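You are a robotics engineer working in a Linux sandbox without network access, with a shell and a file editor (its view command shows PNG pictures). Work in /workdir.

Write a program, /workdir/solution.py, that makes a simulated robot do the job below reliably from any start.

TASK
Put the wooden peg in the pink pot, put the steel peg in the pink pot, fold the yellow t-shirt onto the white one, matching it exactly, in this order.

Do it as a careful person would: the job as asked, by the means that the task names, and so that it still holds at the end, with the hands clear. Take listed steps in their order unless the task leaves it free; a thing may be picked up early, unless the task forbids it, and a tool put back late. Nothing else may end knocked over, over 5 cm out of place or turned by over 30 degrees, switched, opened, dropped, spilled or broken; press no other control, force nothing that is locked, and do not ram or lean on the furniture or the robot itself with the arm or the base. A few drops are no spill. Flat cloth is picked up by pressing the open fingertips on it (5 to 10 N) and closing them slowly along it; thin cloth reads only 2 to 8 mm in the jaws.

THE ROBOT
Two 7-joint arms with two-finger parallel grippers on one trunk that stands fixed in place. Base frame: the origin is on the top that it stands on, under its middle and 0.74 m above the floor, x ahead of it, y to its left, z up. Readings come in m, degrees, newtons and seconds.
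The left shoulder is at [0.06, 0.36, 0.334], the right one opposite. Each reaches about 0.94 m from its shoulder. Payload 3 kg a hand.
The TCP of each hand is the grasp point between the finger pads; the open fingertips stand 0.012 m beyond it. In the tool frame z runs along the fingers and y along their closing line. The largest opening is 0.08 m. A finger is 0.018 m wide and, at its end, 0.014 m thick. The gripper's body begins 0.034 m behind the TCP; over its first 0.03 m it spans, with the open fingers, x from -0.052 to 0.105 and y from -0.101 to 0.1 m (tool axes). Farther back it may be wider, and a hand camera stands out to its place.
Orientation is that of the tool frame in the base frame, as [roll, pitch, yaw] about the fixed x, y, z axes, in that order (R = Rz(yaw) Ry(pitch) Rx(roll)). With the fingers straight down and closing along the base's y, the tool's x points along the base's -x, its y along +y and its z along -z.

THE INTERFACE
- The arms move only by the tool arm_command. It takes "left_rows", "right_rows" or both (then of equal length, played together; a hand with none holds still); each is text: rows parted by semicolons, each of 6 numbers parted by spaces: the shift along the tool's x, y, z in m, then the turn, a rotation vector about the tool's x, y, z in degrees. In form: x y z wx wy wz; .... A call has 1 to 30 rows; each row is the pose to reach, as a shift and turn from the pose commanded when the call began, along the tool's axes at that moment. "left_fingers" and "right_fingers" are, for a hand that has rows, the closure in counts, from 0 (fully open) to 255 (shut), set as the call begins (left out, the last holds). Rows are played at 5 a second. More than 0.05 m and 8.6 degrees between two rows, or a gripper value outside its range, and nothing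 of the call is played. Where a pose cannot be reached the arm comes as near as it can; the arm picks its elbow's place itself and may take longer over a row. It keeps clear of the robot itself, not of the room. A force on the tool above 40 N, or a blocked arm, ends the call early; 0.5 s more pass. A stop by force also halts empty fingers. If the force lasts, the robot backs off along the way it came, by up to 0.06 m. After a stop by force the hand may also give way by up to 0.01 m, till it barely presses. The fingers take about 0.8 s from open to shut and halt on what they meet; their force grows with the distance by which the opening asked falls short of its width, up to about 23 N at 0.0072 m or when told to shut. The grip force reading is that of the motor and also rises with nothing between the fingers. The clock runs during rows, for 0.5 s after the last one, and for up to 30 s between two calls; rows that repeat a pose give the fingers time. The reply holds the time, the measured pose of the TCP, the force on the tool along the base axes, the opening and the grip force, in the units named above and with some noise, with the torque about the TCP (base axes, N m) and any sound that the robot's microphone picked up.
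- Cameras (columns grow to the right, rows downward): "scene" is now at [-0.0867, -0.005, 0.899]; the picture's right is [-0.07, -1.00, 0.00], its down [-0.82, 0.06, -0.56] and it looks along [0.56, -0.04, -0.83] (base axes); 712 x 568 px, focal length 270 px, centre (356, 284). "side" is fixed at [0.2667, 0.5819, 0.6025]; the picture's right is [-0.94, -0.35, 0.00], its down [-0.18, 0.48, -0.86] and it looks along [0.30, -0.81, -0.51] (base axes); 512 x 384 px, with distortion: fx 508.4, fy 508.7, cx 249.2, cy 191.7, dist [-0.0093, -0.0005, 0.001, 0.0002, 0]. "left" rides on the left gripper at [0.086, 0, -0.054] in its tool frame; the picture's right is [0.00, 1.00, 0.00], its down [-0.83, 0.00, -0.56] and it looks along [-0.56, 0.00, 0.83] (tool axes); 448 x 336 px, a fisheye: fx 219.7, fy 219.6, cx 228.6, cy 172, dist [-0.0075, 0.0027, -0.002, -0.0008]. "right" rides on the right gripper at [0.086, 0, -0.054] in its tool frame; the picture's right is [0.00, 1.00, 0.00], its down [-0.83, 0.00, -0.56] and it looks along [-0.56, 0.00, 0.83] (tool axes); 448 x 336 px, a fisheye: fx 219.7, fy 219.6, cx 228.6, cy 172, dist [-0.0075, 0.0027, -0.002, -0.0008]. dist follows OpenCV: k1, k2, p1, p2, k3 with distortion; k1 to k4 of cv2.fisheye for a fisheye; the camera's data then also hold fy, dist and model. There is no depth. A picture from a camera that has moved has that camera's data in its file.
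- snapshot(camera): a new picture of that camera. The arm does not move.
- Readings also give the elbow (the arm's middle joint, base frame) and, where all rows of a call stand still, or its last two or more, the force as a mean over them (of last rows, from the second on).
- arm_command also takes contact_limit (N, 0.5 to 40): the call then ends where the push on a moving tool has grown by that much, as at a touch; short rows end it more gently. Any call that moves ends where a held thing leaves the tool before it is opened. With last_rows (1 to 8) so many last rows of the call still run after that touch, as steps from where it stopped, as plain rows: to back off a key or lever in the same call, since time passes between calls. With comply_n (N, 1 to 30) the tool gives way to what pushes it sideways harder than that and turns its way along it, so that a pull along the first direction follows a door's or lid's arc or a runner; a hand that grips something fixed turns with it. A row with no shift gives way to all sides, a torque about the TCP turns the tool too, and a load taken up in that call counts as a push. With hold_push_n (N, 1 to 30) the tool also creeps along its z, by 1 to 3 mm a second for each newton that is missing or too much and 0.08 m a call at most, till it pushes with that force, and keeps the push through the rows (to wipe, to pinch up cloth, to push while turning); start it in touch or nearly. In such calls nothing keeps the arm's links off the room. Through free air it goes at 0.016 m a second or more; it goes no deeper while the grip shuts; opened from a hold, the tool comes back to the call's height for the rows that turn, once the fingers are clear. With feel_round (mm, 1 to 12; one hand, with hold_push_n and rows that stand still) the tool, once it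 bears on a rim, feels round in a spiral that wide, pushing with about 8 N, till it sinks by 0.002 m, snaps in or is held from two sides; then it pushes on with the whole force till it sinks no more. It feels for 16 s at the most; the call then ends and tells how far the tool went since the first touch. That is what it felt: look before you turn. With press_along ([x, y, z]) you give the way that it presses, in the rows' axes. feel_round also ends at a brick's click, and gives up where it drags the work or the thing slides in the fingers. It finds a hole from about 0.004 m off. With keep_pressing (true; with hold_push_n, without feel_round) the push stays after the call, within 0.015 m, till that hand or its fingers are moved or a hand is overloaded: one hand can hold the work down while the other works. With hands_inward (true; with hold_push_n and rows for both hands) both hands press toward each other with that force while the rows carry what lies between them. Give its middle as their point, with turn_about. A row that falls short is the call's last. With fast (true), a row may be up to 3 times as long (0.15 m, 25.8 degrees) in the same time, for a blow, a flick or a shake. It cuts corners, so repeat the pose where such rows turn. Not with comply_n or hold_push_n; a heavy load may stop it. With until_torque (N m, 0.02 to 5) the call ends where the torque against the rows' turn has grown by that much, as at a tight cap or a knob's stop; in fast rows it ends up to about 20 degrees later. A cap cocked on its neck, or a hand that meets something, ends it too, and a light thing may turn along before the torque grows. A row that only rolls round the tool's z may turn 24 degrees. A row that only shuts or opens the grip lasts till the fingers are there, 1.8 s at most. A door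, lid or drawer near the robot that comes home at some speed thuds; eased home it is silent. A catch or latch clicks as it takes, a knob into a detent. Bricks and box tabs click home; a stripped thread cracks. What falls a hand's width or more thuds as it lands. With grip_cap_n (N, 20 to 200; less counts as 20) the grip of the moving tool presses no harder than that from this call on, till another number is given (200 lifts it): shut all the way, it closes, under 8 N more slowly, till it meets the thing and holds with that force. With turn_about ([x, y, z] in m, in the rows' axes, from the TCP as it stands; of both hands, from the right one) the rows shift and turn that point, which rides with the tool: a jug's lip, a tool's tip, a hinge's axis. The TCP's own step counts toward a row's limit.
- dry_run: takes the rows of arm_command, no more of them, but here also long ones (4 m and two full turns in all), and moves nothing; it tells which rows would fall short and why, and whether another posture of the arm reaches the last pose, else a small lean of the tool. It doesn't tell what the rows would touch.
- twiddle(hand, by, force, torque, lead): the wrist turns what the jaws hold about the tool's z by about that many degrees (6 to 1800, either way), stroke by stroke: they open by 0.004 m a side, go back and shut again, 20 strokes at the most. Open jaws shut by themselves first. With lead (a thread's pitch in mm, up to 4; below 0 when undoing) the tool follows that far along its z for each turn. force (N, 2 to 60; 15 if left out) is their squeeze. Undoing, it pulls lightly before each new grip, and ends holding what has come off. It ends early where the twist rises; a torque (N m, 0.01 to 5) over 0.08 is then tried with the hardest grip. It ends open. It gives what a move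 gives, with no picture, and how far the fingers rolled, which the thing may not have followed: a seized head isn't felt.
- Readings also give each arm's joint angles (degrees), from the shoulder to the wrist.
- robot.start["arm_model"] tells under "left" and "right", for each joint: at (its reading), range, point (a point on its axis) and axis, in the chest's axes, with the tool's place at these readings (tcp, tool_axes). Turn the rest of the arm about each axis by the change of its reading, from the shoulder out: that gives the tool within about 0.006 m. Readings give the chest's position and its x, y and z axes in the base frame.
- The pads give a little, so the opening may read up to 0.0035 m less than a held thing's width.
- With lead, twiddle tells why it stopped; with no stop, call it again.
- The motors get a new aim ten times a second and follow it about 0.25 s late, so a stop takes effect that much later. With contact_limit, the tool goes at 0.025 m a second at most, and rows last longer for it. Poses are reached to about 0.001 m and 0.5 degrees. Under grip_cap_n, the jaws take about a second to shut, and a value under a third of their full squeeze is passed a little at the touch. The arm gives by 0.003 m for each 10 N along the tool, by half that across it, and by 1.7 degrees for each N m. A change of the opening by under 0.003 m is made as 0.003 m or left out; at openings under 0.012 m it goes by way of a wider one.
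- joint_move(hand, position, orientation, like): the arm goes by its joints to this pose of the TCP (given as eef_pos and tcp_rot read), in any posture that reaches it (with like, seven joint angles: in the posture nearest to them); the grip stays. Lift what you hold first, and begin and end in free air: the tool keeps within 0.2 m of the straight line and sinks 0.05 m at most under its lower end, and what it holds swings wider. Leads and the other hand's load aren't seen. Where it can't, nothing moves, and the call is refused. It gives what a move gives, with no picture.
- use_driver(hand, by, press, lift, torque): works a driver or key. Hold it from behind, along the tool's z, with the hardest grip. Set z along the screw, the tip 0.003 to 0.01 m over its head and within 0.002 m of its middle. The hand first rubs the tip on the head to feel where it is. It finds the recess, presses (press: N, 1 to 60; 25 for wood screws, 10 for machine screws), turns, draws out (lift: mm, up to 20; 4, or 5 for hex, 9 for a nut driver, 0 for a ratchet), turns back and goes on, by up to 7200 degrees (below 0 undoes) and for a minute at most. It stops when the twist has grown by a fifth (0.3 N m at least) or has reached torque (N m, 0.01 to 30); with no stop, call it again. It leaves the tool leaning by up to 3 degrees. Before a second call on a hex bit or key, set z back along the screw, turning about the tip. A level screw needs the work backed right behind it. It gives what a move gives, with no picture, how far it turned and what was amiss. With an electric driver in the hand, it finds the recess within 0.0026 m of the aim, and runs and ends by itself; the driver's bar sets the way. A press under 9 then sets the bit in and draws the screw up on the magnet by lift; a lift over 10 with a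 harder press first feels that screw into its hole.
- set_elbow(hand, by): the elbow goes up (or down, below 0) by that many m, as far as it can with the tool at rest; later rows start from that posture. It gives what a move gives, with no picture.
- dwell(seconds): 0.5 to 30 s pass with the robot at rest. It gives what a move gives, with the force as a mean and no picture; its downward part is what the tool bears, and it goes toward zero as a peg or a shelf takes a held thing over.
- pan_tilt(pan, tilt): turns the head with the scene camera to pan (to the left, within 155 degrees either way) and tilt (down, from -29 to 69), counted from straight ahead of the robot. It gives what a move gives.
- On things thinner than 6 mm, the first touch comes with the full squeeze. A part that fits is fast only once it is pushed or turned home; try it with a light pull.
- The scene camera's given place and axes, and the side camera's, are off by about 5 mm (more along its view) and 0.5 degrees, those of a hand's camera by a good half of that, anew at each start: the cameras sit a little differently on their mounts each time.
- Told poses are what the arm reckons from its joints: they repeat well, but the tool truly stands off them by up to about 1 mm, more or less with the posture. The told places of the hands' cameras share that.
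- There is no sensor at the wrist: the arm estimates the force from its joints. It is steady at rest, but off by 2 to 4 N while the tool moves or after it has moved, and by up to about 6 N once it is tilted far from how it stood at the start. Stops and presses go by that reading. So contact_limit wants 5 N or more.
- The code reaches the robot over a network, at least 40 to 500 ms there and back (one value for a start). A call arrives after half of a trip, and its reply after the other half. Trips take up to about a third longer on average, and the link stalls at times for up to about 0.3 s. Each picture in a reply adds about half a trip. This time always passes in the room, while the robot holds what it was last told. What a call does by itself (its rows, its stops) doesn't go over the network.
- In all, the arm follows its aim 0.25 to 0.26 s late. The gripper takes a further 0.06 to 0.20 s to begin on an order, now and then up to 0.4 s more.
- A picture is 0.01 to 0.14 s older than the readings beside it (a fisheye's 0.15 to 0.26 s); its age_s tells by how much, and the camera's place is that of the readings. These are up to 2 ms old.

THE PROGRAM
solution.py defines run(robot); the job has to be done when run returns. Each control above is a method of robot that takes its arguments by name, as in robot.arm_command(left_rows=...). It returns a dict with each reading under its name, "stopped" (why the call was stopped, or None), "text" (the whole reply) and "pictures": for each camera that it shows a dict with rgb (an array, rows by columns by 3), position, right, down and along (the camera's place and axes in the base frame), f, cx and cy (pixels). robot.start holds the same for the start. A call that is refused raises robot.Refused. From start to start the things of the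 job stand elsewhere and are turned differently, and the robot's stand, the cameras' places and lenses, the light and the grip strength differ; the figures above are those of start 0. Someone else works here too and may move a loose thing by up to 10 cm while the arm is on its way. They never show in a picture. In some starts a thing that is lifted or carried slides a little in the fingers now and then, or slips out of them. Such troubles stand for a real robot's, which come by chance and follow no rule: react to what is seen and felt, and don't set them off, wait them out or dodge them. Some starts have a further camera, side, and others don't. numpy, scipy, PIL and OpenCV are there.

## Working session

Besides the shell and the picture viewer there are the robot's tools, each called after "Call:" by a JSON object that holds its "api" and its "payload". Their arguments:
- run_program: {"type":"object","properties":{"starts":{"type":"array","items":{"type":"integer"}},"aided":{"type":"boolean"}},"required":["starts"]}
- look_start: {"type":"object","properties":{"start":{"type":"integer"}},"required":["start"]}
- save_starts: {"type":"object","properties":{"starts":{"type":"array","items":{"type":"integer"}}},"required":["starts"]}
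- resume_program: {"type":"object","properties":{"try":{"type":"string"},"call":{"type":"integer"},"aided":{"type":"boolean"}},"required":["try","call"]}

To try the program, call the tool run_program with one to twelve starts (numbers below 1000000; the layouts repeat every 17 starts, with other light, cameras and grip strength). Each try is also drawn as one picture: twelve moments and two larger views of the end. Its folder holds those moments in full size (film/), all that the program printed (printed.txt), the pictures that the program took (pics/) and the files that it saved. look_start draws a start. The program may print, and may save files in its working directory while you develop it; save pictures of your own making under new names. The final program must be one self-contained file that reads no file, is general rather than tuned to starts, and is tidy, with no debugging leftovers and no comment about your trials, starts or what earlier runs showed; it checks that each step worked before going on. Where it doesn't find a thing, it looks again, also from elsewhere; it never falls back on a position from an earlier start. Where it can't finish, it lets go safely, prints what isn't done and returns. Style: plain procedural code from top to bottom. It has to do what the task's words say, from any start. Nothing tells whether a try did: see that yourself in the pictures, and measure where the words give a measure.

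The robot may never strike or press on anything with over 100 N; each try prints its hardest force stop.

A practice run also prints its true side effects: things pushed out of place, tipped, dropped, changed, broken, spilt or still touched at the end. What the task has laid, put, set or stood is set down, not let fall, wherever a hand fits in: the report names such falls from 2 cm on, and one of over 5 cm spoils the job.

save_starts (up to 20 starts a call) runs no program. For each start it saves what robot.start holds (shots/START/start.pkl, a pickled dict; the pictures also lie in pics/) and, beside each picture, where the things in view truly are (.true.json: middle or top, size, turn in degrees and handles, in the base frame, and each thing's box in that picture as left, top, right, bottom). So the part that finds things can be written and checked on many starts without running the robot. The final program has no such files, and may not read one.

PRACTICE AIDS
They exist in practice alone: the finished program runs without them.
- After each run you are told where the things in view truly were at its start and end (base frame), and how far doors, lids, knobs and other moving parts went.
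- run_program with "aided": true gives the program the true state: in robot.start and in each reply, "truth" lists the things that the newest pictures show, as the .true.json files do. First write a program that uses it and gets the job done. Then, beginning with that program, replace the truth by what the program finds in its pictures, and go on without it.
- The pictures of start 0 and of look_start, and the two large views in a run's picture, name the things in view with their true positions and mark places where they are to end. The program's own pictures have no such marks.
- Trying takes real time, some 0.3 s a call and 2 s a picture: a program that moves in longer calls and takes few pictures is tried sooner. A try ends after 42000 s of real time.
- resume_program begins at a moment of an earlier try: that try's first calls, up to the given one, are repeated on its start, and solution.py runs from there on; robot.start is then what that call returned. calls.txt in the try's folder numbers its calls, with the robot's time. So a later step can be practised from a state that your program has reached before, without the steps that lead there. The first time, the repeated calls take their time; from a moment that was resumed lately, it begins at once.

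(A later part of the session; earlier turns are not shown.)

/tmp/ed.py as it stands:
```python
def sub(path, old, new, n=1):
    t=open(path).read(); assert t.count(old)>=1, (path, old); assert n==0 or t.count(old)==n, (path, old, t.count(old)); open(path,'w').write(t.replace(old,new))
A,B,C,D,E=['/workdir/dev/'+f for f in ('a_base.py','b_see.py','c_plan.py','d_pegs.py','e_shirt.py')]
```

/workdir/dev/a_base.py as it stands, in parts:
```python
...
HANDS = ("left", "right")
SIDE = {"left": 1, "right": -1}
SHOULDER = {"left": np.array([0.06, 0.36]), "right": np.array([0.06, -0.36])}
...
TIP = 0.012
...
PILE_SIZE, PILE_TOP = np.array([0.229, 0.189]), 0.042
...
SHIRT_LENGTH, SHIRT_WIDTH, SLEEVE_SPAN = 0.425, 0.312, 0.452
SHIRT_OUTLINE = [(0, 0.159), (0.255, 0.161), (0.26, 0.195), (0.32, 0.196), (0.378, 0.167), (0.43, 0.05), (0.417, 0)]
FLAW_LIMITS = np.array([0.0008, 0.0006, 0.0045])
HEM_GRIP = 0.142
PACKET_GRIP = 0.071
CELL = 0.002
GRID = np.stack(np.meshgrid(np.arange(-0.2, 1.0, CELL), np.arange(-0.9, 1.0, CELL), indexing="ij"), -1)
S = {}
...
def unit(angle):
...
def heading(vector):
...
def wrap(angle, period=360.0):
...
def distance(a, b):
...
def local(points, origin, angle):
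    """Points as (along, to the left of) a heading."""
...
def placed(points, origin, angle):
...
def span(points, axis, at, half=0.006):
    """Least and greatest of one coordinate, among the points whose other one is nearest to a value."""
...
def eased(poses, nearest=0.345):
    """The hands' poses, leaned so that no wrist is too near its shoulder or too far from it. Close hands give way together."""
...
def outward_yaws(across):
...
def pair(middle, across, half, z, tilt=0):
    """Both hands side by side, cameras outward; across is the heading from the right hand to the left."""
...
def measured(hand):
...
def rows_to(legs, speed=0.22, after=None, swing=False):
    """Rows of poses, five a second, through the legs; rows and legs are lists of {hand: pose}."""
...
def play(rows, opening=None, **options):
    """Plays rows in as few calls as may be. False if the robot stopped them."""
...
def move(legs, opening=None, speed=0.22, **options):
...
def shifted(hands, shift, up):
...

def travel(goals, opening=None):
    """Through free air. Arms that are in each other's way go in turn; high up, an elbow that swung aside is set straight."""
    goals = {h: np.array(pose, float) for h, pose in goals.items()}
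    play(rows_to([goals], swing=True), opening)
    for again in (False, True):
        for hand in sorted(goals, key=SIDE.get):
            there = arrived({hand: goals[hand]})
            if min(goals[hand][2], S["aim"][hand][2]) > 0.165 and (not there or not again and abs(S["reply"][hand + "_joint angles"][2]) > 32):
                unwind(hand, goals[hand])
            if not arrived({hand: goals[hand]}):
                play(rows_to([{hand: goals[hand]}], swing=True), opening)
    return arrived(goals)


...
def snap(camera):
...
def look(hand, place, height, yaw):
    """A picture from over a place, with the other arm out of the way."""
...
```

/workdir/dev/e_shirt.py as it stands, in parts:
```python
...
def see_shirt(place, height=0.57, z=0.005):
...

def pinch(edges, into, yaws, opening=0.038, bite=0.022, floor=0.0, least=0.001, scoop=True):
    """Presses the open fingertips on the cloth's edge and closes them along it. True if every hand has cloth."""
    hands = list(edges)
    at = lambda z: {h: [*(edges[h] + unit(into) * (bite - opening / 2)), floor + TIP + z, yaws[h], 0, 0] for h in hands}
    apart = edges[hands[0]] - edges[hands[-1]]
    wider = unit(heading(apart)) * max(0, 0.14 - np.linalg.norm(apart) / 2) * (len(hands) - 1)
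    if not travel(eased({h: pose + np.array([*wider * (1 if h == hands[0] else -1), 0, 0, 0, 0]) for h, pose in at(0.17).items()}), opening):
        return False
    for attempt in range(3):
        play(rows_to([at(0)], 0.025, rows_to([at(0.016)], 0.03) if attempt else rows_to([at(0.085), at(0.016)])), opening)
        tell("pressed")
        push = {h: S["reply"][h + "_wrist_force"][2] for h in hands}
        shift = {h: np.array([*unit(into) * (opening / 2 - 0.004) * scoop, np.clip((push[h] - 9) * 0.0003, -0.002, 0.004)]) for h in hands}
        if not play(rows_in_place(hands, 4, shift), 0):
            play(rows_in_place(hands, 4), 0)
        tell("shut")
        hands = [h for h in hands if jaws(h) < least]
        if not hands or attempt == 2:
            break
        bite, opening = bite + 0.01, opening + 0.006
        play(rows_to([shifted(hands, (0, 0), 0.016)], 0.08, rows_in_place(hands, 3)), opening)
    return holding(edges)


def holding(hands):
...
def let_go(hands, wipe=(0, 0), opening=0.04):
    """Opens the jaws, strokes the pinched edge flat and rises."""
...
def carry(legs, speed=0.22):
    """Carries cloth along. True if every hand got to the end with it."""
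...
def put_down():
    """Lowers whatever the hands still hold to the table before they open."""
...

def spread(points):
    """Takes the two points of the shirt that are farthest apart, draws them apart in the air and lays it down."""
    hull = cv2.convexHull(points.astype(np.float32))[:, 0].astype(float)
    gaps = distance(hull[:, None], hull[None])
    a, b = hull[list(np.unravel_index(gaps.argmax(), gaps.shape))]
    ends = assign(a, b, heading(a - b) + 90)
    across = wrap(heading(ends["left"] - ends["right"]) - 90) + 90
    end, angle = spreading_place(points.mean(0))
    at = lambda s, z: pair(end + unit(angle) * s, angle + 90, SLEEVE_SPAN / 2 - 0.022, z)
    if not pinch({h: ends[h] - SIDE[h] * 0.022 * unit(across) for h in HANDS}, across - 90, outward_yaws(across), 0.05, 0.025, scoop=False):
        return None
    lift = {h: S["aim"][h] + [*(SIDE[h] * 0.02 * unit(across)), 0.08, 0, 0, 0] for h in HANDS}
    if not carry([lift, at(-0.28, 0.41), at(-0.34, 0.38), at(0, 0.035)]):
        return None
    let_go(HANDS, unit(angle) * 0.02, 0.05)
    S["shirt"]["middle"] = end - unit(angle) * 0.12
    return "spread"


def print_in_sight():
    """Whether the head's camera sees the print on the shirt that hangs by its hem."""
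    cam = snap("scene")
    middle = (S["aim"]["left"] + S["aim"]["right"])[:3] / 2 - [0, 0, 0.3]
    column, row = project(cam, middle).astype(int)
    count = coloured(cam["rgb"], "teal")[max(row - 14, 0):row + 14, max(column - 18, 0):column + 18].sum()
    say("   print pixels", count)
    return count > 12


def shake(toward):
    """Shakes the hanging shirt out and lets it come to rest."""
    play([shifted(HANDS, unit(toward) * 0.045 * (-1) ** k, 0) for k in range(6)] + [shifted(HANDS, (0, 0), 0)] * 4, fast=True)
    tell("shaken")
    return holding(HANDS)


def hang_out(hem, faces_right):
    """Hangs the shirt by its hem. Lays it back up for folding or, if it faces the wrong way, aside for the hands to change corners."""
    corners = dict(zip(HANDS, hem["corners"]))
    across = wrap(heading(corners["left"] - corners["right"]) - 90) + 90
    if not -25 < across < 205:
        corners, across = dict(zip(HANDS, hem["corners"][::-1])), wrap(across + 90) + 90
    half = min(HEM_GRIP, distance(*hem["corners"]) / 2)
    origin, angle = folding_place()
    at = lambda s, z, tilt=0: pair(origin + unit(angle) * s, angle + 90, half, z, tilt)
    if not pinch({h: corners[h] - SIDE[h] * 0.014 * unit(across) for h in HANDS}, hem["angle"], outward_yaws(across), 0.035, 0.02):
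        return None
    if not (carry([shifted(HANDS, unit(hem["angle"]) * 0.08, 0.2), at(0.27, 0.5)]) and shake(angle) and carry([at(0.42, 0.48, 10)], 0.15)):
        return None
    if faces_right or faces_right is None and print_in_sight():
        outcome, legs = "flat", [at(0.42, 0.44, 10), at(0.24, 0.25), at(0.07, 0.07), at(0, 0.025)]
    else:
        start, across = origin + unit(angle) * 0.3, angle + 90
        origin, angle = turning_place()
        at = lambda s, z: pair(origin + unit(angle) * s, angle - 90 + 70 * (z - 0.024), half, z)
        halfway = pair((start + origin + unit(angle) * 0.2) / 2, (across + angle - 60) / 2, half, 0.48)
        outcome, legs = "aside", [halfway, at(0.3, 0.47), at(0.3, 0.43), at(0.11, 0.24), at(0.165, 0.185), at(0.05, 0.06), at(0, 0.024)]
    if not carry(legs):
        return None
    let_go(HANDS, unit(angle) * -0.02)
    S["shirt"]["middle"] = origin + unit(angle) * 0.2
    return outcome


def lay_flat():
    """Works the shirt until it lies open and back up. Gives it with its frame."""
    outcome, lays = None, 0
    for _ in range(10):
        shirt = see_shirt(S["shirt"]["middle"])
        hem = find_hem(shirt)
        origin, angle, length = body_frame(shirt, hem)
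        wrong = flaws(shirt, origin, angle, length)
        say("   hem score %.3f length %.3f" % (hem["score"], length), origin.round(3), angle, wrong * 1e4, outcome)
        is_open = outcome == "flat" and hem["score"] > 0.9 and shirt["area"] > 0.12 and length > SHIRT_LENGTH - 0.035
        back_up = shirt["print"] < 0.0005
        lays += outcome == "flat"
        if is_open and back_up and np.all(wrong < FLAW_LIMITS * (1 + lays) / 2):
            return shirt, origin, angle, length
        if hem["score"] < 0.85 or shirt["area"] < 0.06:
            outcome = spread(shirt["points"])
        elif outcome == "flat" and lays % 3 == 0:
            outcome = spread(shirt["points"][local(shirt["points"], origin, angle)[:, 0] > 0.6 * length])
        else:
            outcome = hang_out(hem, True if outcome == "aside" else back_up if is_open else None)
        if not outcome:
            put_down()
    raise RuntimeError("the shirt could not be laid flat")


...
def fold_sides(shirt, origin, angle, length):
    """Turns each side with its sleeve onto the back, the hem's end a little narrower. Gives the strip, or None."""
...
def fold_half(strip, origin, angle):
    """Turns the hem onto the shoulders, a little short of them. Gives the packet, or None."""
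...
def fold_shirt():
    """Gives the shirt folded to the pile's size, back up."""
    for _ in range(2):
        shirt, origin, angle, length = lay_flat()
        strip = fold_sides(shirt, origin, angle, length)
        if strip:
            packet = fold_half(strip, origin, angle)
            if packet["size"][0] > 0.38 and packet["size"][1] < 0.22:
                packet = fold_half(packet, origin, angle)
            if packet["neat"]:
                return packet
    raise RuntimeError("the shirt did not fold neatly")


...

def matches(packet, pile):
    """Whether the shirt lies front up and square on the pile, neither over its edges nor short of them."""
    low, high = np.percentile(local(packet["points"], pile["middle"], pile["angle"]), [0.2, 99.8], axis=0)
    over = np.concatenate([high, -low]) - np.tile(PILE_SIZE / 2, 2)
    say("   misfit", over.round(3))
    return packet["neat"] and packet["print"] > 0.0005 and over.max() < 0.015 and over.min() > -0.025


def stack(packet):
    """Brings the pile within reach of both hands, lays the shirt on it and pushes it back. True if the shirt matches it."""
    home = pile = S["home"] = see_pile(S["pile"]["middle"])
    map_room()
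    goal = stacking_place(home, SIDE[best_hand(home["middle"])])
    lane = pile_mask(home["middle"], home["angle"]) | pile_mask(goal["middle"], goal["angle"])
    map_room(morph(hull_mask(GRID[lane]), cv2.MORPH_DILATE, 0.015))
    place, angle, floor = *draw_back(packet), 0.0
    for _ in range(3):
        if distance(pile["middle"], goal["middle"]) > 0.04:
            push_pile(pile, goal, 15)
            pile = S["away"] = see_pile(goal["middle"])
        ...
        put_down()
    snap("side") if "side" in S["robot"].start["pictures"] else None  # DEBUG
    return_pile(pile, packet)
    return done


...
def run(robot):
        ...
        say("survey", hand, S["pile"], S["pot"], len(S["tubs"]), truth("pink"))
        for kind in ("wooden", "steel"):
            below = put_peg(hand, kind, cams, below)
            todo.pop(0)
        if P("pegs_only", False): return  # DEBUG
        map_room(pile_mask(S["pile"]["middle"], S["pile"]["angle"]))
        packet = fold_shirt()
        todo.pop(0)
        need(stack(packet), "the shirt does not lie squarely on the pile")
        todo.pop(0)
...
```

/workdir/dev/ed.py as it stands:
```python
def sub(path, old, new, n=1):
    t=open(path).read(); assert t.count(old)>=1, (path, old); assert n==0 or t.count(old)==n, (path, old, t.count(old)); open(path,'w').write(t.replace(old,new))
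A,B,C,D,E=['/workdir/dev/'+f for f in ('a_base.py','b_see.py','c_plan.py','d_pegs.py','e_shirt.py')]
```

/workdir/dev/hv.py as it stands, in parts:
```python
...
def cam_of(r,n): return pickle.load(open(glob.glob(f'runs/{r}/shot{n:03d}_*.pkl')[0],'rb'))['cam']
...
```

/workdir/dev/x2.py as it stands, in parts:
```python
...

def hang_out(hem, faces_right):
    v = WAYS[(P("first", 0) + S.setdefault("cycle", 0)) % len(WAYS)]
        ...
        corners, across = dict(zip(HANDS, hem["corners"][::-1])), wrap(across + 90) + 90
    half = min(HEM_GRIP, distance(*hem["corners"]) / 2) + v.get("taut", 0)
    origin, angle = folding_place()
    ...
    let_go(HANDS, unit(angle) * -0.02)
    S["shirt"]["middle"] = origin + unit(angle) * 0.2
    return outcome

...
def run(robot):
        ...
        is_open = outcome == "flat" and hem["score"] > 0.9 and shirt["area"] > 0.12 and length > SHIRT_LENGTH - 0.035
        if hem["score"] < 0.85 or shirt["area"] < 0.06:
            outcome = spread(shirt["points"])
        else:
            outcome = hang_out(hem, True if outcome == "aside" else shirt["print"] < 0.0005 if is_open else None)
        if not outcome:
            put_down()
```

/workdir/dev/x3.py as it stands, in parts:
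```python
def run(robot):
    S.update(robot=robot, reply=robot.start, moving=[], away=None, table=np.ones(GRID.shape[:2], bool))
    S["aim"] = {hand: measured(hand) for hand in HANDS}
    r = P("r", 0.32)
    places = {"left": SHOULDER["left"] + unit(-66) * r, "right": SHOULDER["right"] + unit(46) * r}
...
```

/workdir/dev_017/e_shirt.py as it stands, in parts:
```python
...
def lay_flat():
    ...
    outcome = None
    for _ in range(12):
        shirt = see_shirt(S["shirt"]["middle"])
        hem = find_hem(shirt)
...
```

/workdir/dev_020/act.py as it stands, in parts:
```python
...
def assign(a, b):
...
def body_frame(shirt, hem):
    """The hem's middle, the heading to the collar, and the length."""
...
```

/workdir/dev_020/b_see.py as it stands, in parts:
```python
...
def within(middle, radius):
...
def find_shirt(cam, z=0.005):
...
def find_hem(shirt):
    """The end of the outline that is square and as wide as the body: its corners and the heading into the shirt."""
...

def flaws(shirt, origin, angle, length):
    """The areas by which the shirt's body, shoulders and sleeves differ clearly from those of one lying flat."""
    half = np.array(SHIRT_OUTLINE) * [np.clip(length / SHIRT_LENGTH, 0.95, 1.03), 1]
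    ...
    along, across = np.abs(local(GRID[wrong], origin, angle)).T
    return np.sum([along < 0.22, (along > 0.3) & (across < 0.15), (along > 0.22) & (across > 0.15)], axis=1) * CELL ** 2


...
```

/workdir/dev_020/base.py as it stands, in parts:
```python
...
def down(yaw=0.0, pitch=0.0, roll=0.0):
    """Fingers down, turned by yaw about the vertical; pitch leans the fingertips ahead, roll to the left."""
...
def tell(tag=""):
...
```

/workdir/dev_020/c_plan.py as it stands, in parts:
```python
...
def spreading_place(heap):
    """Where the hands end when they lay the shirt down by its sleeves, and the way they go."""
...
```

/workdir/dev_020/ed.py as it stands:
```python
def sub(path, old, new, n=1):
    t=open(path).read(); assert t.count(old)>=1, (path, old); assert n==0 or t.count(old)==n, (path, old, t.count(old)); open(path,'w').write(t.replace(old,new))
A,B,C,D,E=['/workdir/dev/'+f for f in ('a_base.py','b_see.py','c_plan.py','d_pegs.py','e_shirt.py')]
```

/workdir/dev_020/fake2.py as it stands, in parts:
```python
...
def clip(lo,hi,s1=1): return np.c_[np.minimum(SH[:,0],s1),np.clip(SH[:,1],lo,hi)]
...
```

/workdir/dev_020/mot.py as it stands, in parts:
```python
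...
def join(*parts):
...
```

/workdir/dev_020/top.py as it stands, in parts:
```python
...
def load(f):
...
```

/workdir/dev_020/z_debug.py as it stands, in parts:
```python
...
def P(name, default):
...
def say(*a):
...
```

```bash
cd /workdir; for f in runs/01[6-8]_*/log.txt runs/02[01]_*/log.txt; do python3 - "$f" <<'E'
import sys,re
t=open(sys.argv[1]).read()
s=re.findall(r'hem score (\S+) length (\S+) \[[^\]]*\] \S+ \[([^\]]*)\] (\S+)',t)
if len(s)>4 or any(float(x[0])<0.9 for x in s[1:]): print(sys.argv[1][5:-8],' | '.join('%s %s L%s'%(x[3][:6],x[0][1:4],x[1][1:4]) for x in s), open(sys.argv[1][:-7]+'printed.txt').read()[:30].strip())
E
done; python3 dev/fin.py v/m.png 18 021_start209; python3 - <<'E'
import cv2,numpy as np
im=cv2.imread('/workdir/v/m.png'); print(im.shape)
E
python3 dev/lg.py 021_start209 - 110 | grep -E "hem score|side|packet|resync|TROUBLE" | head -40
```

```text
(110, 1980, 3)
   hem score .689 length .149 [.497 .120] 67 [422 254 68] None
   hem score .985 length .264 [.437 .250] -15 [107 252 56] spread
   hem score .993 length .347 [.446 -.029] 93 [13 150 48] aside
   hem score 1.001 length .431 [.281 -.0010] 1.255 [.000 .160 .360] flat
   side 1 [.014 .155] [.366 .174]
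   side 1 [.009 .095] [.366 .100]
   side -1 [.016 .145] [.366 .169]
   resync left [.117 .046 .144 -55 -13 .000] None [left hand out of reach, approached as far as the arm can: r
   resync right [-.097 -.103 .069 -105 -.200 .000] None [left hand out of reach, approached as far as the arm 
   resync left [-.109 .006 -.156 50 12 -.300] None [left hand out of reach, approached as far as the arm can: 
   resync right [.112 .142 -.090 .045 .100 -.100] None [left hand out of reach, approached as far as the arm c
   side -1 [.016 .099] [.366 .095]
   packet [.584 .006] 2.255 [.205 .197] fill .985 True
   packet [.516 -.046] -10 [.210 .193] fill .989 True
   packet [.575 .200] 185 [.214 .195] fill .978 True
   packet [.548 .534] 186 [.215 .196] fill .977 True
```

```bash
cd /workdir; python3 dev/lg.py 021_start209 "side -1" 230 | head -22; grep -n "" runs/021_start209/joints.txt | sed -n '/^[0-9]*:2[34][0-9]\./p' | head -30; grep -h "resync" runs/02[01]_*/log.txt runs/018_*/log.txt | grep -v "the force" | cut -c1-140 | wc -l; grep -c "resync.*None" runs/02[01]_*/log.txt runs/018_*/log.txt | grep -v ":0"
```

```text
side -1 [.016 .145] [.366 .169]
   resync left [.117 .046 .144 -55 -13 .000] None [left hand out of reach, approached as far as the arm can: row 8 (row 8: the arm would meet the other arm; short by .007 m and 2.0 degrees)]
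   resync right [-.097 -.103 .069 -105 -.200 .000] None [left hand out of reach, approached as far as the arm can: row 8 (row 8: the arm would meet the other arm; short by .007 m and 2.0 degrees)]
   unwind right [138 -55 -107 106 -58 67 -129] [17 23 2.200 110 -1.200 47 -162]
[shut] t=269.7 | l .301 -.131 .015 1 F9.7 w.0023 | r .651 -.144 .015 181 F6.1 w.0023
   dry every row is in reach
[carried] t=272.4 | l .298 -.052 .023 1 F1.3 w.0023 | r .647 -.036 .024 181 F1.0 w.0023
   resync left [-.109 .006 -.156 50 12 -.300] None [left hand out of reach, approached as far as the arm can: row 6 (row 6: the arm would meet the other arm; short by .003 m and 1.0 degrees)]
   resync right [.112 .142 -.090 .045 .100 -.100] None [left hand out of reach, approached as far as the arm can: row 6 (row 6: the arm would meet the other arm; short by .003 m and 1.0 degrees)]
   unwind right [17 11 2.000 124 -.400 45 -162] [10 -20 -5 145 -2.100 55 -175]
   unwind left [75 6 -24 121 5 63 8] [66 19 -22 80 -8 97 -45]
#28see: area .0830 print .0000 None
   side -1 [.016 .099] [.366 .095]
[shut] t=289.0 | l .288 .063 .017 -89 F7.5 w.0023 | r .301 -.077 .015 91 F5.6 w.0030
   dry every row is in reach
[carried] t=293.6 | l .663 .081 .032 -89 F-.2 w.0023 | r .666 -.061 .032 91 F.7 w.0030
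#29see: area .0397 print .0000 None
   packet [.584 .006] 2.255 [.205 .197] fill .985 True
#30   fit {middle:[.552 .538] angle:6 score:.122} 3 1.000 .058
   pile {middle:[.552 .538] angle:6 score:.122} None None
   stack [.009 [.567 .198] 2.500]
   place [.410 -.030] -8 cost .0010
83:233.6 | l 0.643 0.176 0.183 -179 -0 0 q -39 41 63 110 -44 57 -133 | r 0.292 0.150 0.181 1 -0 0 q 52 14 14 125 -5 42 68
84:237.0 | l 0.643 0.177 0.182 -178 0 0 q 15 21 2 113 -1 46 -160 | r 0.292 0.150 0.181 1 -0 0 q 52 14 14 125 -5 42 68
85:239.3 | l 0.644 0.176 0.015 -179 -0 0 q 16 41 2 111 -2 28 -160 | r 0.293 0.150 0.015 1 -0 0 q 58 36 7 122 -10 23 71
86:240.8 | l 0.645 0.163 0.014 -179 -0 0 q 17 41 2 110 -2 29 -159 | r 0.293 0.136 0.015 1 0 0 q 57 34 6 125 -10 21 71
87:244.3 | l 0.646 0.044 0.024 -179 -0 0 q 26 46 2 98 -2 36 -149 | r 0.294 0.039 0.024 1 -0 -0 q 52 25 6 142 -10 14 66
88:247.2 | l 0.646 0.024 0.134 -179 -0 0 q 26 36 4 98 -3 47 -147 | r 0.294 0.018 0.134 1 -0 -0 q 46 4 12 148 -2 28 58
35
runs/020_start32/log.txt:4
runs/020_start83/log.txt:4
runs/021_start209/log.txt:4
runs/021_start210/log.txt:1
runs/021_start213/log.txt:3
runs/021_start214/log.txt:1
runs/021_start218/log.txt:2
runs/021_start219/log.txt:5
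runs/018_start144/log.txt:2
runs/018_start151/log.txt:4
runs/018_start154/log.txt:1
```

```bash
cd /workdir; mkdir -p dev_021; cp dev/[a-e]_*.py dev_021/; python3 - <<'E'
exec(open('/workdir/dev/ed.py').read())
# travel: straighten elbows sooner for close hands
sub(A,'def travel(goals, opening=None):','def travel(goals, opening=None, askew=32):')
sub(A,'abs(S["reply"][hand + "_joint angles"][2]) > 32)','abs(S["reply"][hand + "_joint angles"][2]) > askew)')
sub(A,'FLAW_LIMITS = np.array([0.0008, 0.0006, 0.0045])','FLAW_LIMITS = np.array([0.0008, 0.0006, 0.0045, 0.0017])')
# hem check
sub(B,'''    """The areas by which the shirt's body, shoulders and sleeves differ clearly from those of one lying flat."""''',
'''    """The areas by which the body, shoulders and sleeves differ clearly from those of a flat shirt, and how far the hem is rolled under."""''')
sub(B,'''    return np.sum([along < 0.22, (along > 0.3) & (across < 0.15), (along > 0.22) & (across > 0.15)], axis=1) * CELL ** 2
''','''    areas = np.sum([along < 0.22, (along > 0.3) & (across < 0.15), (along > 0.22) & (across > 0.15)], axis=1) * CELL ** 2
    return np.append(areas, hem_hollow(local(shirt["points"], origin, angle)) - 0.003)
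''')
sub(B,'''def flaws(shirt''','''def hem_hollow(points):
    """How far the hem falls back behind the line through its corners; the points are in the shirt's frame."""
    reach = lambda t, half: np.sum((np.abs(points[:, 1] - t) < half) & (points[:, 0] < 0.03)) * CELL ** 2 / (2 * half)
    places = np.linspace(*span(points, 1, 0.02) + [0.014, -0.014], 8)
    line = np.linspace(reach(places[0], 0.008), reach(places[-1], 0.008), 8)
    return max(level - reach(t, 0.02) for level, t in zip(line[1:-1], places[1:-1]))


def flaws(shirt''')
# pinch
sub(E,'''def pinch(edges,''','''def press_change(hand):
    """The change of height after which a hand presses with about 9 N. Near its shoulder the arm is stiff, so it keeps off the bare table."""
    lowest = TIP - np.interp(distance(S["aim"][hand], SHOULDER[hand]), [0.36, 0.42], [0, 0.002])
    return np.clip(max(measured(hand)[2] - 0.0035, lowest) - S["aim"][hand][2], -0.002, 0.004)


def pinch(edges,''')
sub(E,'''    if not travel(eased({h: pose + np.array([*wider * (1 if h == hands[0] else -1), 0, 0, 0, 0]) for h, pose in at(0.17).items()}), opening):
        return False
    for attempt in range(3):
        play(rows_to([at(0)], 0.025, rows_to([at(0.016)], 0.03) if attempt else rows_to([at(0.085), at(0.016)])), opening)
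        tell("pressed")
        push = {h: S["reply"][h + "_wrist_force"][2] for h in hands}
        shift = {h: np.array([*unit(into) * (opening / 2 - 0.004) * scoop, np.clip((push[h] - 9) * 0.0003, -0.002, 0.004)]) for h in hands}
''','''    above = eased({h: pose + np.array([*wider * (1 if h == hands[0] else -1), 0, 0, 0, 0]) for h, pose in at(0.17).items()})
    if not travel(above, opening, 10 if np.linalg.norm(wider) > 0.04 else 32):
        return False
    for attempt in range(3):
        rows = rows_to([at(0.016)], 0.03) if attempt else rows_to([at(0.085), at(0.016)])
        play(rows_to([at(0)], 0.008, rows_to([at(0.006)], 0.025, rows)), opening)
        tell("pressed")
        if any(measured(h)[2] > floor + TIP + 0.02 for h in hands):
            return False
        shift = {h: np.array([*unit(into) * (opening / 2 - 0.004) * scoop, press_change(h)]) for h in hands}
        say("   change", [shift[h][2] for h in hands])
''')
# spread
s=open(E).read()
a=s.index('def spread(points):'); b=s.index('def print_in_sight')
s=s[:a]+'''def shake(toward):
    """Shakes the hanging shirt out and lets it come to rest."""
    play([shifted(HANDS, unit(toward) * 0.045 * (-1) ** k, 0) for k in range(6)] + [shifted(HANDS, (0, 0), 0)] * 4, fast=True)
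    tell("shaken")
    return holding(HANDS)


def spread(points):
    """Takes the two points that are farthest apart, at the end that hung free if there is one, draws them taut in the air and lays the shirt down."""
    if S["free end"] is not None:
        along = points @ unit(S["free end"])
        points = points[along > along.max() - 0.35 * np.ptp(along)]
    hull = cv2.convexHull(points.astype(np.float32))[:, 0].astype(float)
    gaps = distance(hull[:, None], hull[None])
    a, b = hull[list(np.unravel_index(gaps.argmax(), gaps.shape))]
    ends = assign(a, b, heading(a - b) + 90)
    across = wrap(heading(ends["left"] - ends["right"]) - 90) + 90
    end, angle = spreading_place(points.mean(0))
    at = lambda s, z, half: pair(end + unit(angle) * s, angle + 90, min(half, SLEEVE_SPAN / 2 - 0.022), z)
    half = max(gaps.max() / 2 - 0.022, PACKET_GRIP)
    if not pinch({h: (a + b) / 2 + SIDE[h] * half * unit(across) for h in HANDS}, across - 90, outward_yaws(across), 0.05, 0.025, scoop=False):
        return None
    if not carry([shifted(HANDS, (0, 0), 0.08), at(-0.28, 0.45, half)]):
        return None
    move([at(-0.28, 0.45, SLEEVE_SPAN)], speed=0.025, contact_limit=8)
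    tell("taut")
    half = distance(*map(measured, HANDS)) / 2 - 0.008 * bool(S["reply"]["stopped"])
    if not (carry([at(-0.28, 0.45, half)]) and shake(angle) and carry([at(-0.34, 0.38, half), at(0, 0.035, half)])):
        return None
    let_go(HANDS, unit(angle) * 0.02, 0.05)
    S["shirt"]["middle"], S["free end"] = end - unit(angle) * 0.12, angle + 180
    return "spread"


'''+s[b:]
a=s.index('def shake(toward):',s.index('def print_in_sight')); b=s.index('def hang_out')
s=s[:a]+s[b:]
open(E,'w').write(s)
sub(E,'half = min(HEM_GRIP, distance(*hem["corners"]) / 2)','half = min(HEM_GRIP, distance(*hem["corners"]) / 2) + 0.005')
sub(E,'S["shirt"]["middle"] = origin + unit(angle) * 0.2\n','S["shirt"]["middle"], S["free end"] = origin + unit(angle) * 0.2, angle\n')
sub(E,'''        if hem["score"] < 0.85 or shirt["area"] < 0.06:
            outcome = spread(shirt["points"])
        elif outcome == "flat" and lays % 3 == 0:
            outcome = spread(shirt["points"][local(shirt["points"], origin, angle)[:, 0] > 0.6 * length])
        else:
            outcome = hang_out(hem, True if outcome == "aside" else back_up if is_open else None)
        if not outcome:
            put_down()
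''','''        if hem["score"] < 0.85 or shirt["area"] < 0.06 or outcome == "flat" and lays % 3 == 0:
            outcome = spread(shirt["points"])
        else:
            outcome = hang_out(hem, True if outcome == "aside" else back_up if is_open else None)
        if not outcome:
            S["free end"] = None
            put_down()
''')
sub(E,'''    for _ in range(10):
        shirt = see_shirt(S["shirt"]["middle"])''','''    for _ in range(12):
        shirt = see_shirt(S["shirt"]["middle"])''')
sub(E,'''        strip = fold_sides(shirt, origin, angle, length)
        if strip:
            packet = fold_half(strip, origin, angle)
            if packet["size"][0] > 0.38 and packet["size"][1] < 0.22:
                packet = fold_half(packet, origin, angle)
            if packet["neat"]:
                return packet
''','''        packet = fold_sides(shirt, origin, angle, length)
        for _ in range(3 if packet else 0):
            packet = fold_half(packet, origin, angle)
            if P("redo", False) and not S.get("redone"): S["redone"] = True; break  # DEBUG
            if packet["neat"] and packet["size"][0] < PILE_SIZE[0] - 0.005:
                return packet
            if packet["size"][0] < 0.38 or packet["size"][1] > 0.22:
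                break
        if P("redo", False) and S.get("again"): raise RuntimeError("test over")  # DEBUG
''')
sub(E,'''    S.update(robot=robot, reply=robot.start, moving=[], away=None, table=np.ones(GRID.shape[:2], bool))
    S["aim"] = {hand: measured(hand) for hand in HANDS}
''','''    S.update(robot=robot, reply=robot.start, moving=[], away=None, table=np.ones(GRID.shape[:2], bool))
    S["aim"], S["free end"] = {hand: measured(hand) for hand in HANDS}, None
''')
sub(E,'''        if P("redo", False) and S.get("again"): raise RuntimeError("test over")  # DEBUG
''','')
sub(E,'''        for kind in ("wooden", "steel"):
            below''','''        for kind in ("wooden", "steel"):
            if P("redo", False): break  # DEBUG
            below''')
sub(E,'''        packet = fold_shirt()
''','''        packet = fold_shirt()
        if P("redo", False): return  # DEBUG
''')
sub(E,'''    snap("side") if "side" in S["robot"].start["pictures"] else None  # DEBUG
''','''    snap("side") if "side" in S["robot"].start["pictures"] else None  # DEBUG
    for side in (1, -1): say("   beside", side, overhang(pile, side))  # DEBUG
''')
sub(E,'''def matches(packet, pile):''','''def overhang(pile, side):
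    """How far the shirt reaches over one long side of the pile, seen from that side, where the pile does not hide it."""
    shirt = find_shirt(look("left", placed([0, side * 0.16], pile["middle"], pile["angle"]), 0.45, -90), PILE_TOP)
    return np.percentile(side * local(shirt["points"], pile["middle"], pile["angle"])[:, 1], 99.8) - PILE_SIZE[1] / 2 if shirt else 0


def matches(packet, pile):''')
E
python3 dev/build.py '{}' && python3 dev/t11.py 009_start2 010_start104 2 2>&1 | tail -5; python3 - <<'E'
import sys; sys.path[:0]=['/workdir','/workdir/dev']
from hem import *
S['near']=within(np.array([0.3,0]),0.65)
for o in pickle.load(open('/tmp/tk2.pkl','rb'))[6:18]:
    sh=find_shirt(cam_of(o['r'],o['f'][0])); print(o['r'],round(o['t3'],1),flaws(sh,*body_frame(sh,find_hem(sh))).round(4))
E
```

```text
see: area 0.0418 print 0.0016 None
   packet [0.545 0.491] 182 [0.222 0.191] fill 0.986 True
   back {middle:[0.542 0.495] angle:0.500} {middle:[0.542 0.594] angle:4 score:0.137} None None
Not done: push the pile back to its place
255.79999999999998 3 [(22.8, 'left', [0.33, 0.4, 0.45], -104, np.float64(0.3)), (22.8, 'left', [0.33, 0.4, 0.45], -104, np.float64(0.3)), (22.8, 'left', [0.33, 0.4, 0.45], -104, np.float64(0.3))]
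021_start206 0.3 [ 0.      0.0004  0.0016 -0.0027]
021_start208 1.9 [ 0.      0.      0.0006 -0.0011]
021_start209 2.2 [ 0.      0.      0.     -0.0008]
021_start210 -0.5 [ 0.0001  0.      0.0001 -0.0035]
021_start211 -0.1 [ 0.      0.      0.0001 -0.0031]
021_start213 -0.8 [ 0.      0.      0.0003 -0.0038]
021_start214 2.4 [ 0.      0.      0.     -0.0006]
021_start215 5.9 [0.     0.     0.0004 0.0029]
021_start216 -1.5 [ 0.      0.0002  0.     -0.0045]
021_start218 8.4 [0.     0.0001 0.0005 0.0054]
021_start219 4.4 [0.     0.     0.0001 0.0014]
021_start220 -1.7 [ 0.0001  0.0001  0.0015 -0.0047]
```

```bash
cd /workdir; python3 dev/build.py '{240:{"redo":1},242:{"redo":1},244:{"redo":1},245:{"redo":1},246:{"redo":1},250:{"redo":1}}'
```

```text
(no output)
```

Call:
{"api": "run_program", "payload": {"starts": [240,242,244,245,246,250,247,249,252,253,243,241], "aided": true}}

```text
start 240: the program ran to its end; ended at 512 s after 189 calls; force stops 0; side effects: none; picture: runs/025_start240/film.png
truly, at the start (base frame, m): wooden peg middle [0.631, -0.171, 0.008], turned -175.0 degrees; pink pot middle [0.473, -0.267, 0.025], turned 109.0 degrees; steel peg middle [0.615, -0.311, 0.008], turned -99.0 degrees; yellow t-shirt middle [0.523, 0.179, 0.032], its own corners (two of the hem, then the upper outer ends) [[0.444, 0.175, 0.001], [0.516, 0.183, 0.001], [0.572, 0.081, 0.001], [0.468, 0.256, 0.001]], the middle of its top edge [0.607, 0.157, 0.005], 20% lying open
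truly, at the end (base frame, m): wooden peg middle [0.632, -0.172, 0.008], turned -175.0 degrees; pink pot middle [0.473, -0.267, 0.025], turned 109.0 degrees; steel peg middle [0.615, -0.311, 0.008], turned -99.0 degrees; yellow t-shirt middle [0.467, 0.108, 0.015], its own corners (two of the hem, then the upper outer ends) [[0.627, 0.088, 0.02], [0.529, 0.195, 0.014], [0.279, -0.008, 0.005], [0.602, 0.211, 0.008]], the middle of its top edge [0.35, 0.169, 0.002], 42% lying open; folded white t-shirt middle [0.541, 0.594, 0.031], turned 92.0 degrees; folded blue t-shirt middle [0.543, 0.59, 0.01], turned 90.0 degrees
Stopped: the shirt could not be laid flat
Not done: put the wooden peg in the pot; put the steel peg in the pot; fold the yellow shirt; match it to the white one

start 242: the program ran to its end; ended at 506 s after 187 calls; force stops 0; side effects: none; picture: runs/025_start242/film.png
truly, at the start (base frame, m): wooden peg middle [0.647, -0.185, 0.008], turned 149.0 degrees; pink pot middle [0.515, -0.225, 0.025], turned 39.0 degrees; steel peg middle [0.645, -0.278, 0.008], turned 98.0 degrees; yellow t-shirt middle [0.517, 0.161, 0.032], its own corners (two of the hem, then the upper outer ends) [[0.596, 0.165, 0.001], [0.524, 0.157, 0.001], [0.468, 0.259, 0.001], [0.572, 0.084, 0.001]], the middle of its top edge [0.433, 0.183, 0.005], 20% lying open
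truly, at the end (base frame, m): wooden peg middle [0.647, -0.185, 0.008], turned 149.0 degrees; pink pot middle [0.515, -0.225, 0.025], turned 39.0 degrees; steel peg middle [0.645, -0.278, 0.008], turned 98.0 degrees; yellow t-shirt middle [0.506, 0.066, 0.014], its own corners (two of the hem, then the upper outer ends) [[0.586, 0.104, 0.007], [0.546, 0.143, 0.011], [0.497, 0.143, 0.021], [0.554, 0.047, 0.015]], the middle of its top edge [0.603, 0.132, 0.004], 29% lying open

start 244: the program ran to its end; ended at 531 s after 213 calls; force stops 2, the hardest at 54 N; side effects: none; picture: runs/025_start244/film.png
truly, at the start (base frame, m): wooden peg middle [0.652, -0.125, 0.008], turned -101.0 degrees; pink pot middle [0.491, -0.21, 0.025], turned 76.0 degrees; steel peg middle [0.623, -0.309, 0.008], turned 17.0 degrees; yellow t-shirt middle [0.517, 0.161, 0.032], its own corners (two of the hem, then the upper outer ends) [[0.596, 0.165, 0.001], [0.524, 0.157, 0.001], [0.468, 0.259, 0.001], [0.572, 0.084, 0.001]], the middle of its top edge [0.433, 0.183, 0.005], 20% lying open; folded white t-shirt middle [0.552, 0.544, 0.031], turned 93.0 degrees; folded blue t-shirt middle [0.553, 0.54, 0.01], turned 91.0 degrees
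truly, at the end (base frame, m): wooden peg middle [0.654, -0.126, 0.008], turned -106.0 degrees; pink pot middle [0.491, -0.21, 0.025], turned 76.0 degrees; steel peg middle [0.623, -0.309, 0.008], turned 17.0 degrees; yellow t-shirt middle [0.438, 0.157, 0.008], its own corners (two of the hem, then the upper outer ends) [[0.579, 0.008, 0.015], [0.307, -0.026, 0.003], [0.322, 0.179, 0.004], [0.522, 0.295, 0.016]], the middle of its top edge [0.418, 0.313, 0.002], 70% lying open; folded white t-shirt middle [0.552, 0.544, 0.031], turned 93.0 degrees; folded blue t-shirt middle [0.553, 0.54, 0.01], turned 91.0 degrees; blue washing trug middle [0.265, 0.606, 0.043], turned 0.0 degrees
Stopped: the shirt could not be laid flat
Not done: put the wooden peg in the pot; put the steel peg in the pot; fold the yellow shirt; match it to the white one

start 245: the program ran to its end; ended at 355 s after 153 calls; force stops 0; side effects: none; picture: runs/025_start245/film.png
truly, at the start (base frame, m): wooden peg middle [0.645, -0.139, 0.008], turned 1.0 degrees; pink pot middle [0.507, -0.194, 0.025], turned -15.0 degrees; steel peg middle [0.62, -0.25, 0.008], turned 90.0 degrees; yellow t-shirt middle [0.517, 0.161, 0.032], its own corners (two of the hem, then the upper outer ends) [[0.596, 0.165, 0.001], [0.524, 0.157, 0.001], [0.468, 0.259, 0.001], [0.572, 0.084, 0.001]], the middle of its top edge [0.433, 0.183, 0.005], 20% lying open
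truly, at the end (base frame, m): wooden peg middle [0.645, -0.139, 0.008], turned 1.0 degrees; pink pot middle [0.507, -0.194, 0.025], turned -15.0 degrees; steel peg middle [0.62, -0.25, 0.008], turned 90.0 degrees; yellow t-shirt middle [0.501, 0.082, 0.014], its own corners (two of the hem, then the upper outer ends) [[0.596, 0.091, 0.022], [0.542, 0.167, 0.024], [0.503, 0.127, 0.022], [0.56, 0.05, 0.02]], the middle of its top edge [0.594, 0.155, 0.002], 29% lying open

start 246: the program ran to its end; ended at 611 s after 219 calls; force stops 2, the hardest at 49 N; side effects: none; picture: runs/025_start246/film.png
truly, at the start (base frame, m): wooden peg middle [0.616, -0.16, 0.008], turned 155.0 degrees; pink pot middle [0.473, -0.251, 0.025], turned -40.0 degrees; steel peg middle [0.654, -0.275, 0.008], turned 90.0 degrees; yellow t-shirt middle [0.517, 0.161, 0.032], its own corners (two of the hem, then the upper outer ends) [[0.596, 0.165, 0.001], [0.524, 0.157, 0.001], [0.468, 0.259, 0.001], [0.572, 0.084, 0.001]], the middle of its top edge [0.433, 0.183, 0.005], 20% lying open
truly, at the end (base frame, m): wooden peg middle [0.616, -0.16, 0.008], turned 155.0 degrees; pink pot middle [0.473, -0.251, 0.025], turned -40.0 degrees; steel peg middle [0.654, -0.275, 0.008], turned 90.0 degrees; yellow t-shirt middle [0.45, 0.029, 0.007], its own corners (two of the hem, then the upper outer ends) [[0.357, -0.152, 0.021], [0.215, 0.068, 0.01], [0.477, 0.265, 0.014], [0.576, -0.056, 0.001]], the middle of its top edge [0.633, 0.098, 0.007], 81% lying open; folded white t-shirt middle [0.552, 0.528, 0.031], turned 96.0 degrees; folded blue t-shirt middle [0.552, 0.521, 0.01], turned 93.0 degrees
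Stopped: the shirt could not be laid flat
Not done: put the wooden peg in the pot; put the steel peg in the pot; fold the yellow shirt; match it to the white one

start 250: the program ran to its end; ended at 559 s after 214 calls; force stops 0; side effects: none; picture: runs/025_start250/film.png
truly, at the start (base frame, m): wooden peg middle [0.608, -0.166, 0.008], turned 148.0 degrees; pink pot middle [0.485, -0.224, 0.025], turned 111.0 degrees; steel peg middle [0.617, -0.29, 0.008], turned 46.0 degrees; yellow t-shirt middle [0.523, 0.179, 0.032], its own corners (two of the hem, then the upper outer ends) [[0.444, 0.175, 0.001], [0.516, 0.183, 0.001], [0.572, 0.081, 0.001], [0.468, 0.256, 0.001]], the middle of its top edge [0.607, 0.157, 0.005], 20% lying open
truly, at the end (base frame, m): wooden peg middle [0.608, -0.166, 0.008], turned 147.0 degrees; pink pot middle [0.485, -0.224, 0.025], turned 111.0 degrees; steel peg middle [0.617, -0.29, 0.008], turned 46.0 degrees; yellow t-shirt middle [0.411, 0.136, 0.009], its own corners (two of the hem, then the upper outer ends) [[0.309, 0.002, 0.002], [0.587, -0.012, 0.002], [0.562, 0.276, 0.004], [0.283, 0.094, 0.002]], the middle of its top edge [0.341, 0.285, 0.005], 70% lying open; folded white t-shirt middle [0.549, 0.545, 0.031], turned 91.0 degrees; folded blue t-shirt middle [0.55, 0.542, 0.01], turned 89.0 degrees; blue washing trug middle [0.242, 0.581, 0.043], turned -10.0 degrees
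Stopped: the shirt could not be laid flat
Not done: put the wooden peg in the pot; put the steel peg in the pot; fold the yellow shirt; match it to the white one

start 247: the program ran to its end; ended at 342 s after 146 calls; force stops 0; side effects: none; picture: runs/025_start247/film.png
truly, at the start (base frame, m): wooden peg middle [0.645, -0.162, 0.008], turned 172.0 degrees; pink pot middle [0.471, -0.222, 0.025], turned 69.0 degrees; steel peg middle [0.631, -0.299, 0.008], turned -157.0 degrees; yellow t-shirt middle [0.523, 0.179, 0.032], its own corners (two of the hem, then the upper outer ends) [[0.444, 0.175, 0.001], [0.516, 0.183, 0.001], [0.572, 0.081, 0.001], [0.468, 0.256, 0.001]], the middle of its top edge [0.607, 0.157, 0.005], 20% lying open
truly, at the end (base frame, m): wooden peg middle [0.469, -0.222, 0.012], turned 170.0 degrees; pink pot middle [0.471, -0.222, 0.025], turned 69.0 degrees; steel peg middle [0.469, -0.222, 0.028], turned -102.0 degrees; yellow t-shirt middle [0.554, 0.594, 0.055], its own corners (two of the hem, then the upper outer ends) [[0.486, 0.544, 0.043], [0.492, 0.661, 0.044], [0.483, 0.658, 0.044], [0.51, 0.522, 0.058]], the middle of its top edge [0.42, 0.587, 0.041], 31% lying open; folded white t-shirt middle [0.544, 0.594, 0.031], turned 91.0 degrees; folded blue t-shirt middle [0.544, 0.59, 0.01], turned 90.0 degrees
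Done.

start 249: the program ran to its end; ended at 312 s after 154 calls; force stops 0; side effects: none; picture: runs/025_start249/film.png
truly, at the start (base frame, m): wooden peg middle [0.649, -0.147, 0.008], turned -18.0 degrees; pink pot middle [0.518, -0.185, 0.025], turned 100.0 degrees; steel peg middle [0.617, -0.302, 0.008], turned -3.0 degrees; yellow t-shirt middle [0.517, 0.161, 0.032], its own corners (two of the hem, then the upper outer ends) [[0.596, 0.165, 0.001], [0.524, 0.157, 0.001], [0.468, 0.259, 0.001], [0.572, 0.084, 0.001]], the middle of its top edge [0.433, 0.183, 0.005], 20% lying open
truly, at the end (base frame, m): wooden peg middle [0.518, -0.183, 0.012], turned -19.0 degrees; pink pot middle [0.518, -0.185, 0.025], turned 100.0 degrees; steel peg middle [0.519, -0.181, 0.028], turned 72.0 degrees; yellow t-shirt middle [0.544, 0.578, 0.054], its own corners (two of the hem, then the upper outer ends) [[0.462, 0.531, 0.047], [0.479, 0.656, 0.048], [0.507, 0.638, 0.062], [0.511, 0.535, 0.057]], the middle of its top edge [0.425, 0.594, 0.028], 29% lying open; folded white t-shirt middle [0.547, 0.581, 0.031], turned 81.0 degrees; folded blue t-shirt middle [0.548, 0.584, 0.01], turned 81.0 degrees
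Done.

start 252: the program ran to its end; ended at 288 s after 137 calls; force stops 0; side effects: none; picture: runs/025_start252/film.png
truly, at the start (base frame, m): wooden peg middle [0.645, -0.158, 0.008], turned -138.0 degrees; pink pot middle [0.521, -0.227, 0.025], turned -119.0 degrees; steel peg middle [0.647, -0.284, 0.008], turned 120.0 degrees; yellow t-shirt middle [0.517, 0.161, 0.032], its own corners (two of the hem, then the upper outer ends) [[0.596, 0.165, 0.001], [0.524, 0.157, 0.001], [0.468, 0.259, 0.001], [0.572, 0.084, 0.001]], the middle of its top edge [0.433, 0.183, 0.005], 20% lying open; folded white t-shirt middle [0.552, 0.493, 0.031], turned 95.0 degrees
truly, at the end (base frame, m): wooden peg middle [0.521, -0.228, 0.012], turned -137.0 degrees; pink pot middle [0.521, -0.227, 0.025], turned -119.0 degrees; steel peg middle [0.519, -0.226, 0.028], turned 131.0 degrees; yellow t-shirt middle [0.568, 0.505, 0.054], its own corners (two of the hem, then the upper outer ends) [[0.483, 0.428, 0.047], [0.478, 0.565, 0.049], [0.528, 0.575, 0.057], [0.538, 0.404, 0.058]], the middle of its top edge [0.449, 0.504, 0.043], 29% lying open; folded white t-shirt middle [0.548, 0.496, 0.031], turned 94.0 degrees; folded blue t-shirt middle [0.547, 0.49, 0.01], turned 93.0 degrees
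Done.

start 253: the program ran to its end; ended at 670 s after 255 calls; force stops 18, the hardest at 87 N; side effects: none; picture: runs/025_start253/film.png
truly, at the start (base frame, m): wooden peg middle [0.219, -0.171, 0.008], turned 38.0 degrees; pink pot middle [0.083, -0.096, 0.025], turned 38.0 degrees; steel peg middle [0.151, -0.259, 0.008], turned 45.0 degrees; yellow t-shirt middle [0.338, 0.102, 0.032], its own corners (two of the hem, then the upper outer ends) [[0.397, 0.049, 0.001], [0.34, 0.094, 0.001], [0.372, 0.206, 0.001], [0.322, 0.009, 0.001]], the middle of its top edge [0.294, 0.177, 0.005], 20% lying open; folded white t-shirt middle [0.636, 0.349, 0.031], turned 46.0 degrees; folded blue t-shirt middle [0.634, 0.346, 0.01], turned 44.0 degrees
truly, at the end (base frame, m): wooden peg middle [0.081, -0.093, 0.012], turned -20.0 degrees; pink pot middle [0.084, -0.096, 0.025], turned 38.0 degrees; steel peg middle [0.088, -0.096, 0.028], turned -23.0 degrees; yellow t-shirt middle [0.472, 0.153, 0.003], its own corners (two of the hem, then the upper outer ends) [[0.24, 0.006, 0.011], [0.476, -0.057, -0.095], [0.635, 0.196, 0.007], [0.357, 0.281, 0.001]], the middle of its top edge [0.538, 0.319, 0.018], 79% lying open; folded white t-shirt middle [0.653, 0.373, 0.031], turned 69.0 degrees; folded blue t-shirt middle [0.646, 0.365, 0.01], turned 61.0 degrees; blue washing trug middle [0.457, 0.617, 0.043], turned -45.0 degrees
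Stopped: the shirt could not be laid flat
Not done: fold the yellow shirt; match it to the white one

start 243: the program ran to its end; ended at 342 s after 147 calls; force stops 0; side effects: none; picture: runs/025_start243/film.png
truly, at the start (base frame, m): wooden peg middle [0.612, -0.142, 0.008], turned 103.0 degrees; pink pot middle [0.467, -0.243, 0.025], turned -39.0 degrees; steel peg middle [0.609, -0.268, 0.008], turned 94.0 degrees; yellow t-shirt middle [0.523, 0.179, 0.032], its own corners (two of the hem, then the upper outer ends) [[0.444, 0.175, 0.001], [0.516, 0.183, 0.001], [0.572, 0.081, 0.001], [0.468, 0.256, 0.001]], the middle of its top edge [0.607, 0.157, 0.005], 20% lying open
truly, at the end (base frame, m): wooden peg middle [0.467, -0.243, 0.012], turned 102.0 degrees; pink pot middle [0.467, -0.243, 0.025], turned -39.0 degrees; steel peg middle [0.464, -0.244, 0.028], turned -169.0 degrees; yellow t-shirt middle [0.561, 0.536, 0.056], its own corners (two of the hem, then the upper outer ends) [[0.498, 0.477, 0.05], [0.49, 0.589, 0.05], [0.532, 0.598, 0.06], [0.539, 0.485, 0.065]], the middle of its top edge [0.439, 0.525, 0.043], 29% lying open; folded white t-shirt middle [0.551, 0.541, 0.031], turned 94.0 degrees; folded blue t-shirt middle [0.549, 0.535, 0.01], turned 93.0 degrees
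Done.

start 241: the program ran to its end; ended at 299 s after 148 calls; force stops 1, the hardest at 51 N; side effects: none; picture: runs/025_start241/film.png
truly, at the start (base frame, m): wooden peg middle [0.613, -0.123, 0.008], turned -54.0 degrees; pink pot middle [0.47, -0.215, 0.025], turned -54.0 degrees; steel peg middle [0.607, -0.271, 0.008], turned 59.0 degrees; yellow t-shirt middle [0.517, 0.161, 0.032], its own corners (two of the hem, then the upper outer ends) [[0.596, 0.165, 0.001], [0.524, 0.157, 0.001], [0.468, 0.259, 0.001], [0.572, 0.084, 0.001]], the middle of its top edge [0.433, 0.183, 0.005], 20% lying open; folded white t-shirt middle [0.54, 0.539, 0.031], turned 87.0 degrees; folded blue t-shirt middle [0.541, 0.539, 0.01], turned 84.0 degrees
truly, at the end (base frame, m): wooden peg middle [0.476, -0.216, 0.012], turned -56.0 degrees; pink pot middle [0.471, -0.215, 0.025], turned -54.0 degrees; steel peg middle [0.47, -0.213, 0.028], turned 38.0 degrees; yellow t-shirt middle [0.545, 0.537, 0.055], its own corners (two of the hem, then the upper outer ends) [[0.467, 0.503, 0.049], [0.491, 0.617, 0.048], [0.513, 0.599, 0.052], [0.499, 0.492, 0.06]], the middle of its top edge [0.422, 0.544, 0.031], 29% lying open; folded white t-shirt middle [0.541, 0.538, 0.031], turned 84.0 degrees; folded blue t-shirt middle [0.542, 0.54, 0.01], turned 83.0 degrees
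Done.
```

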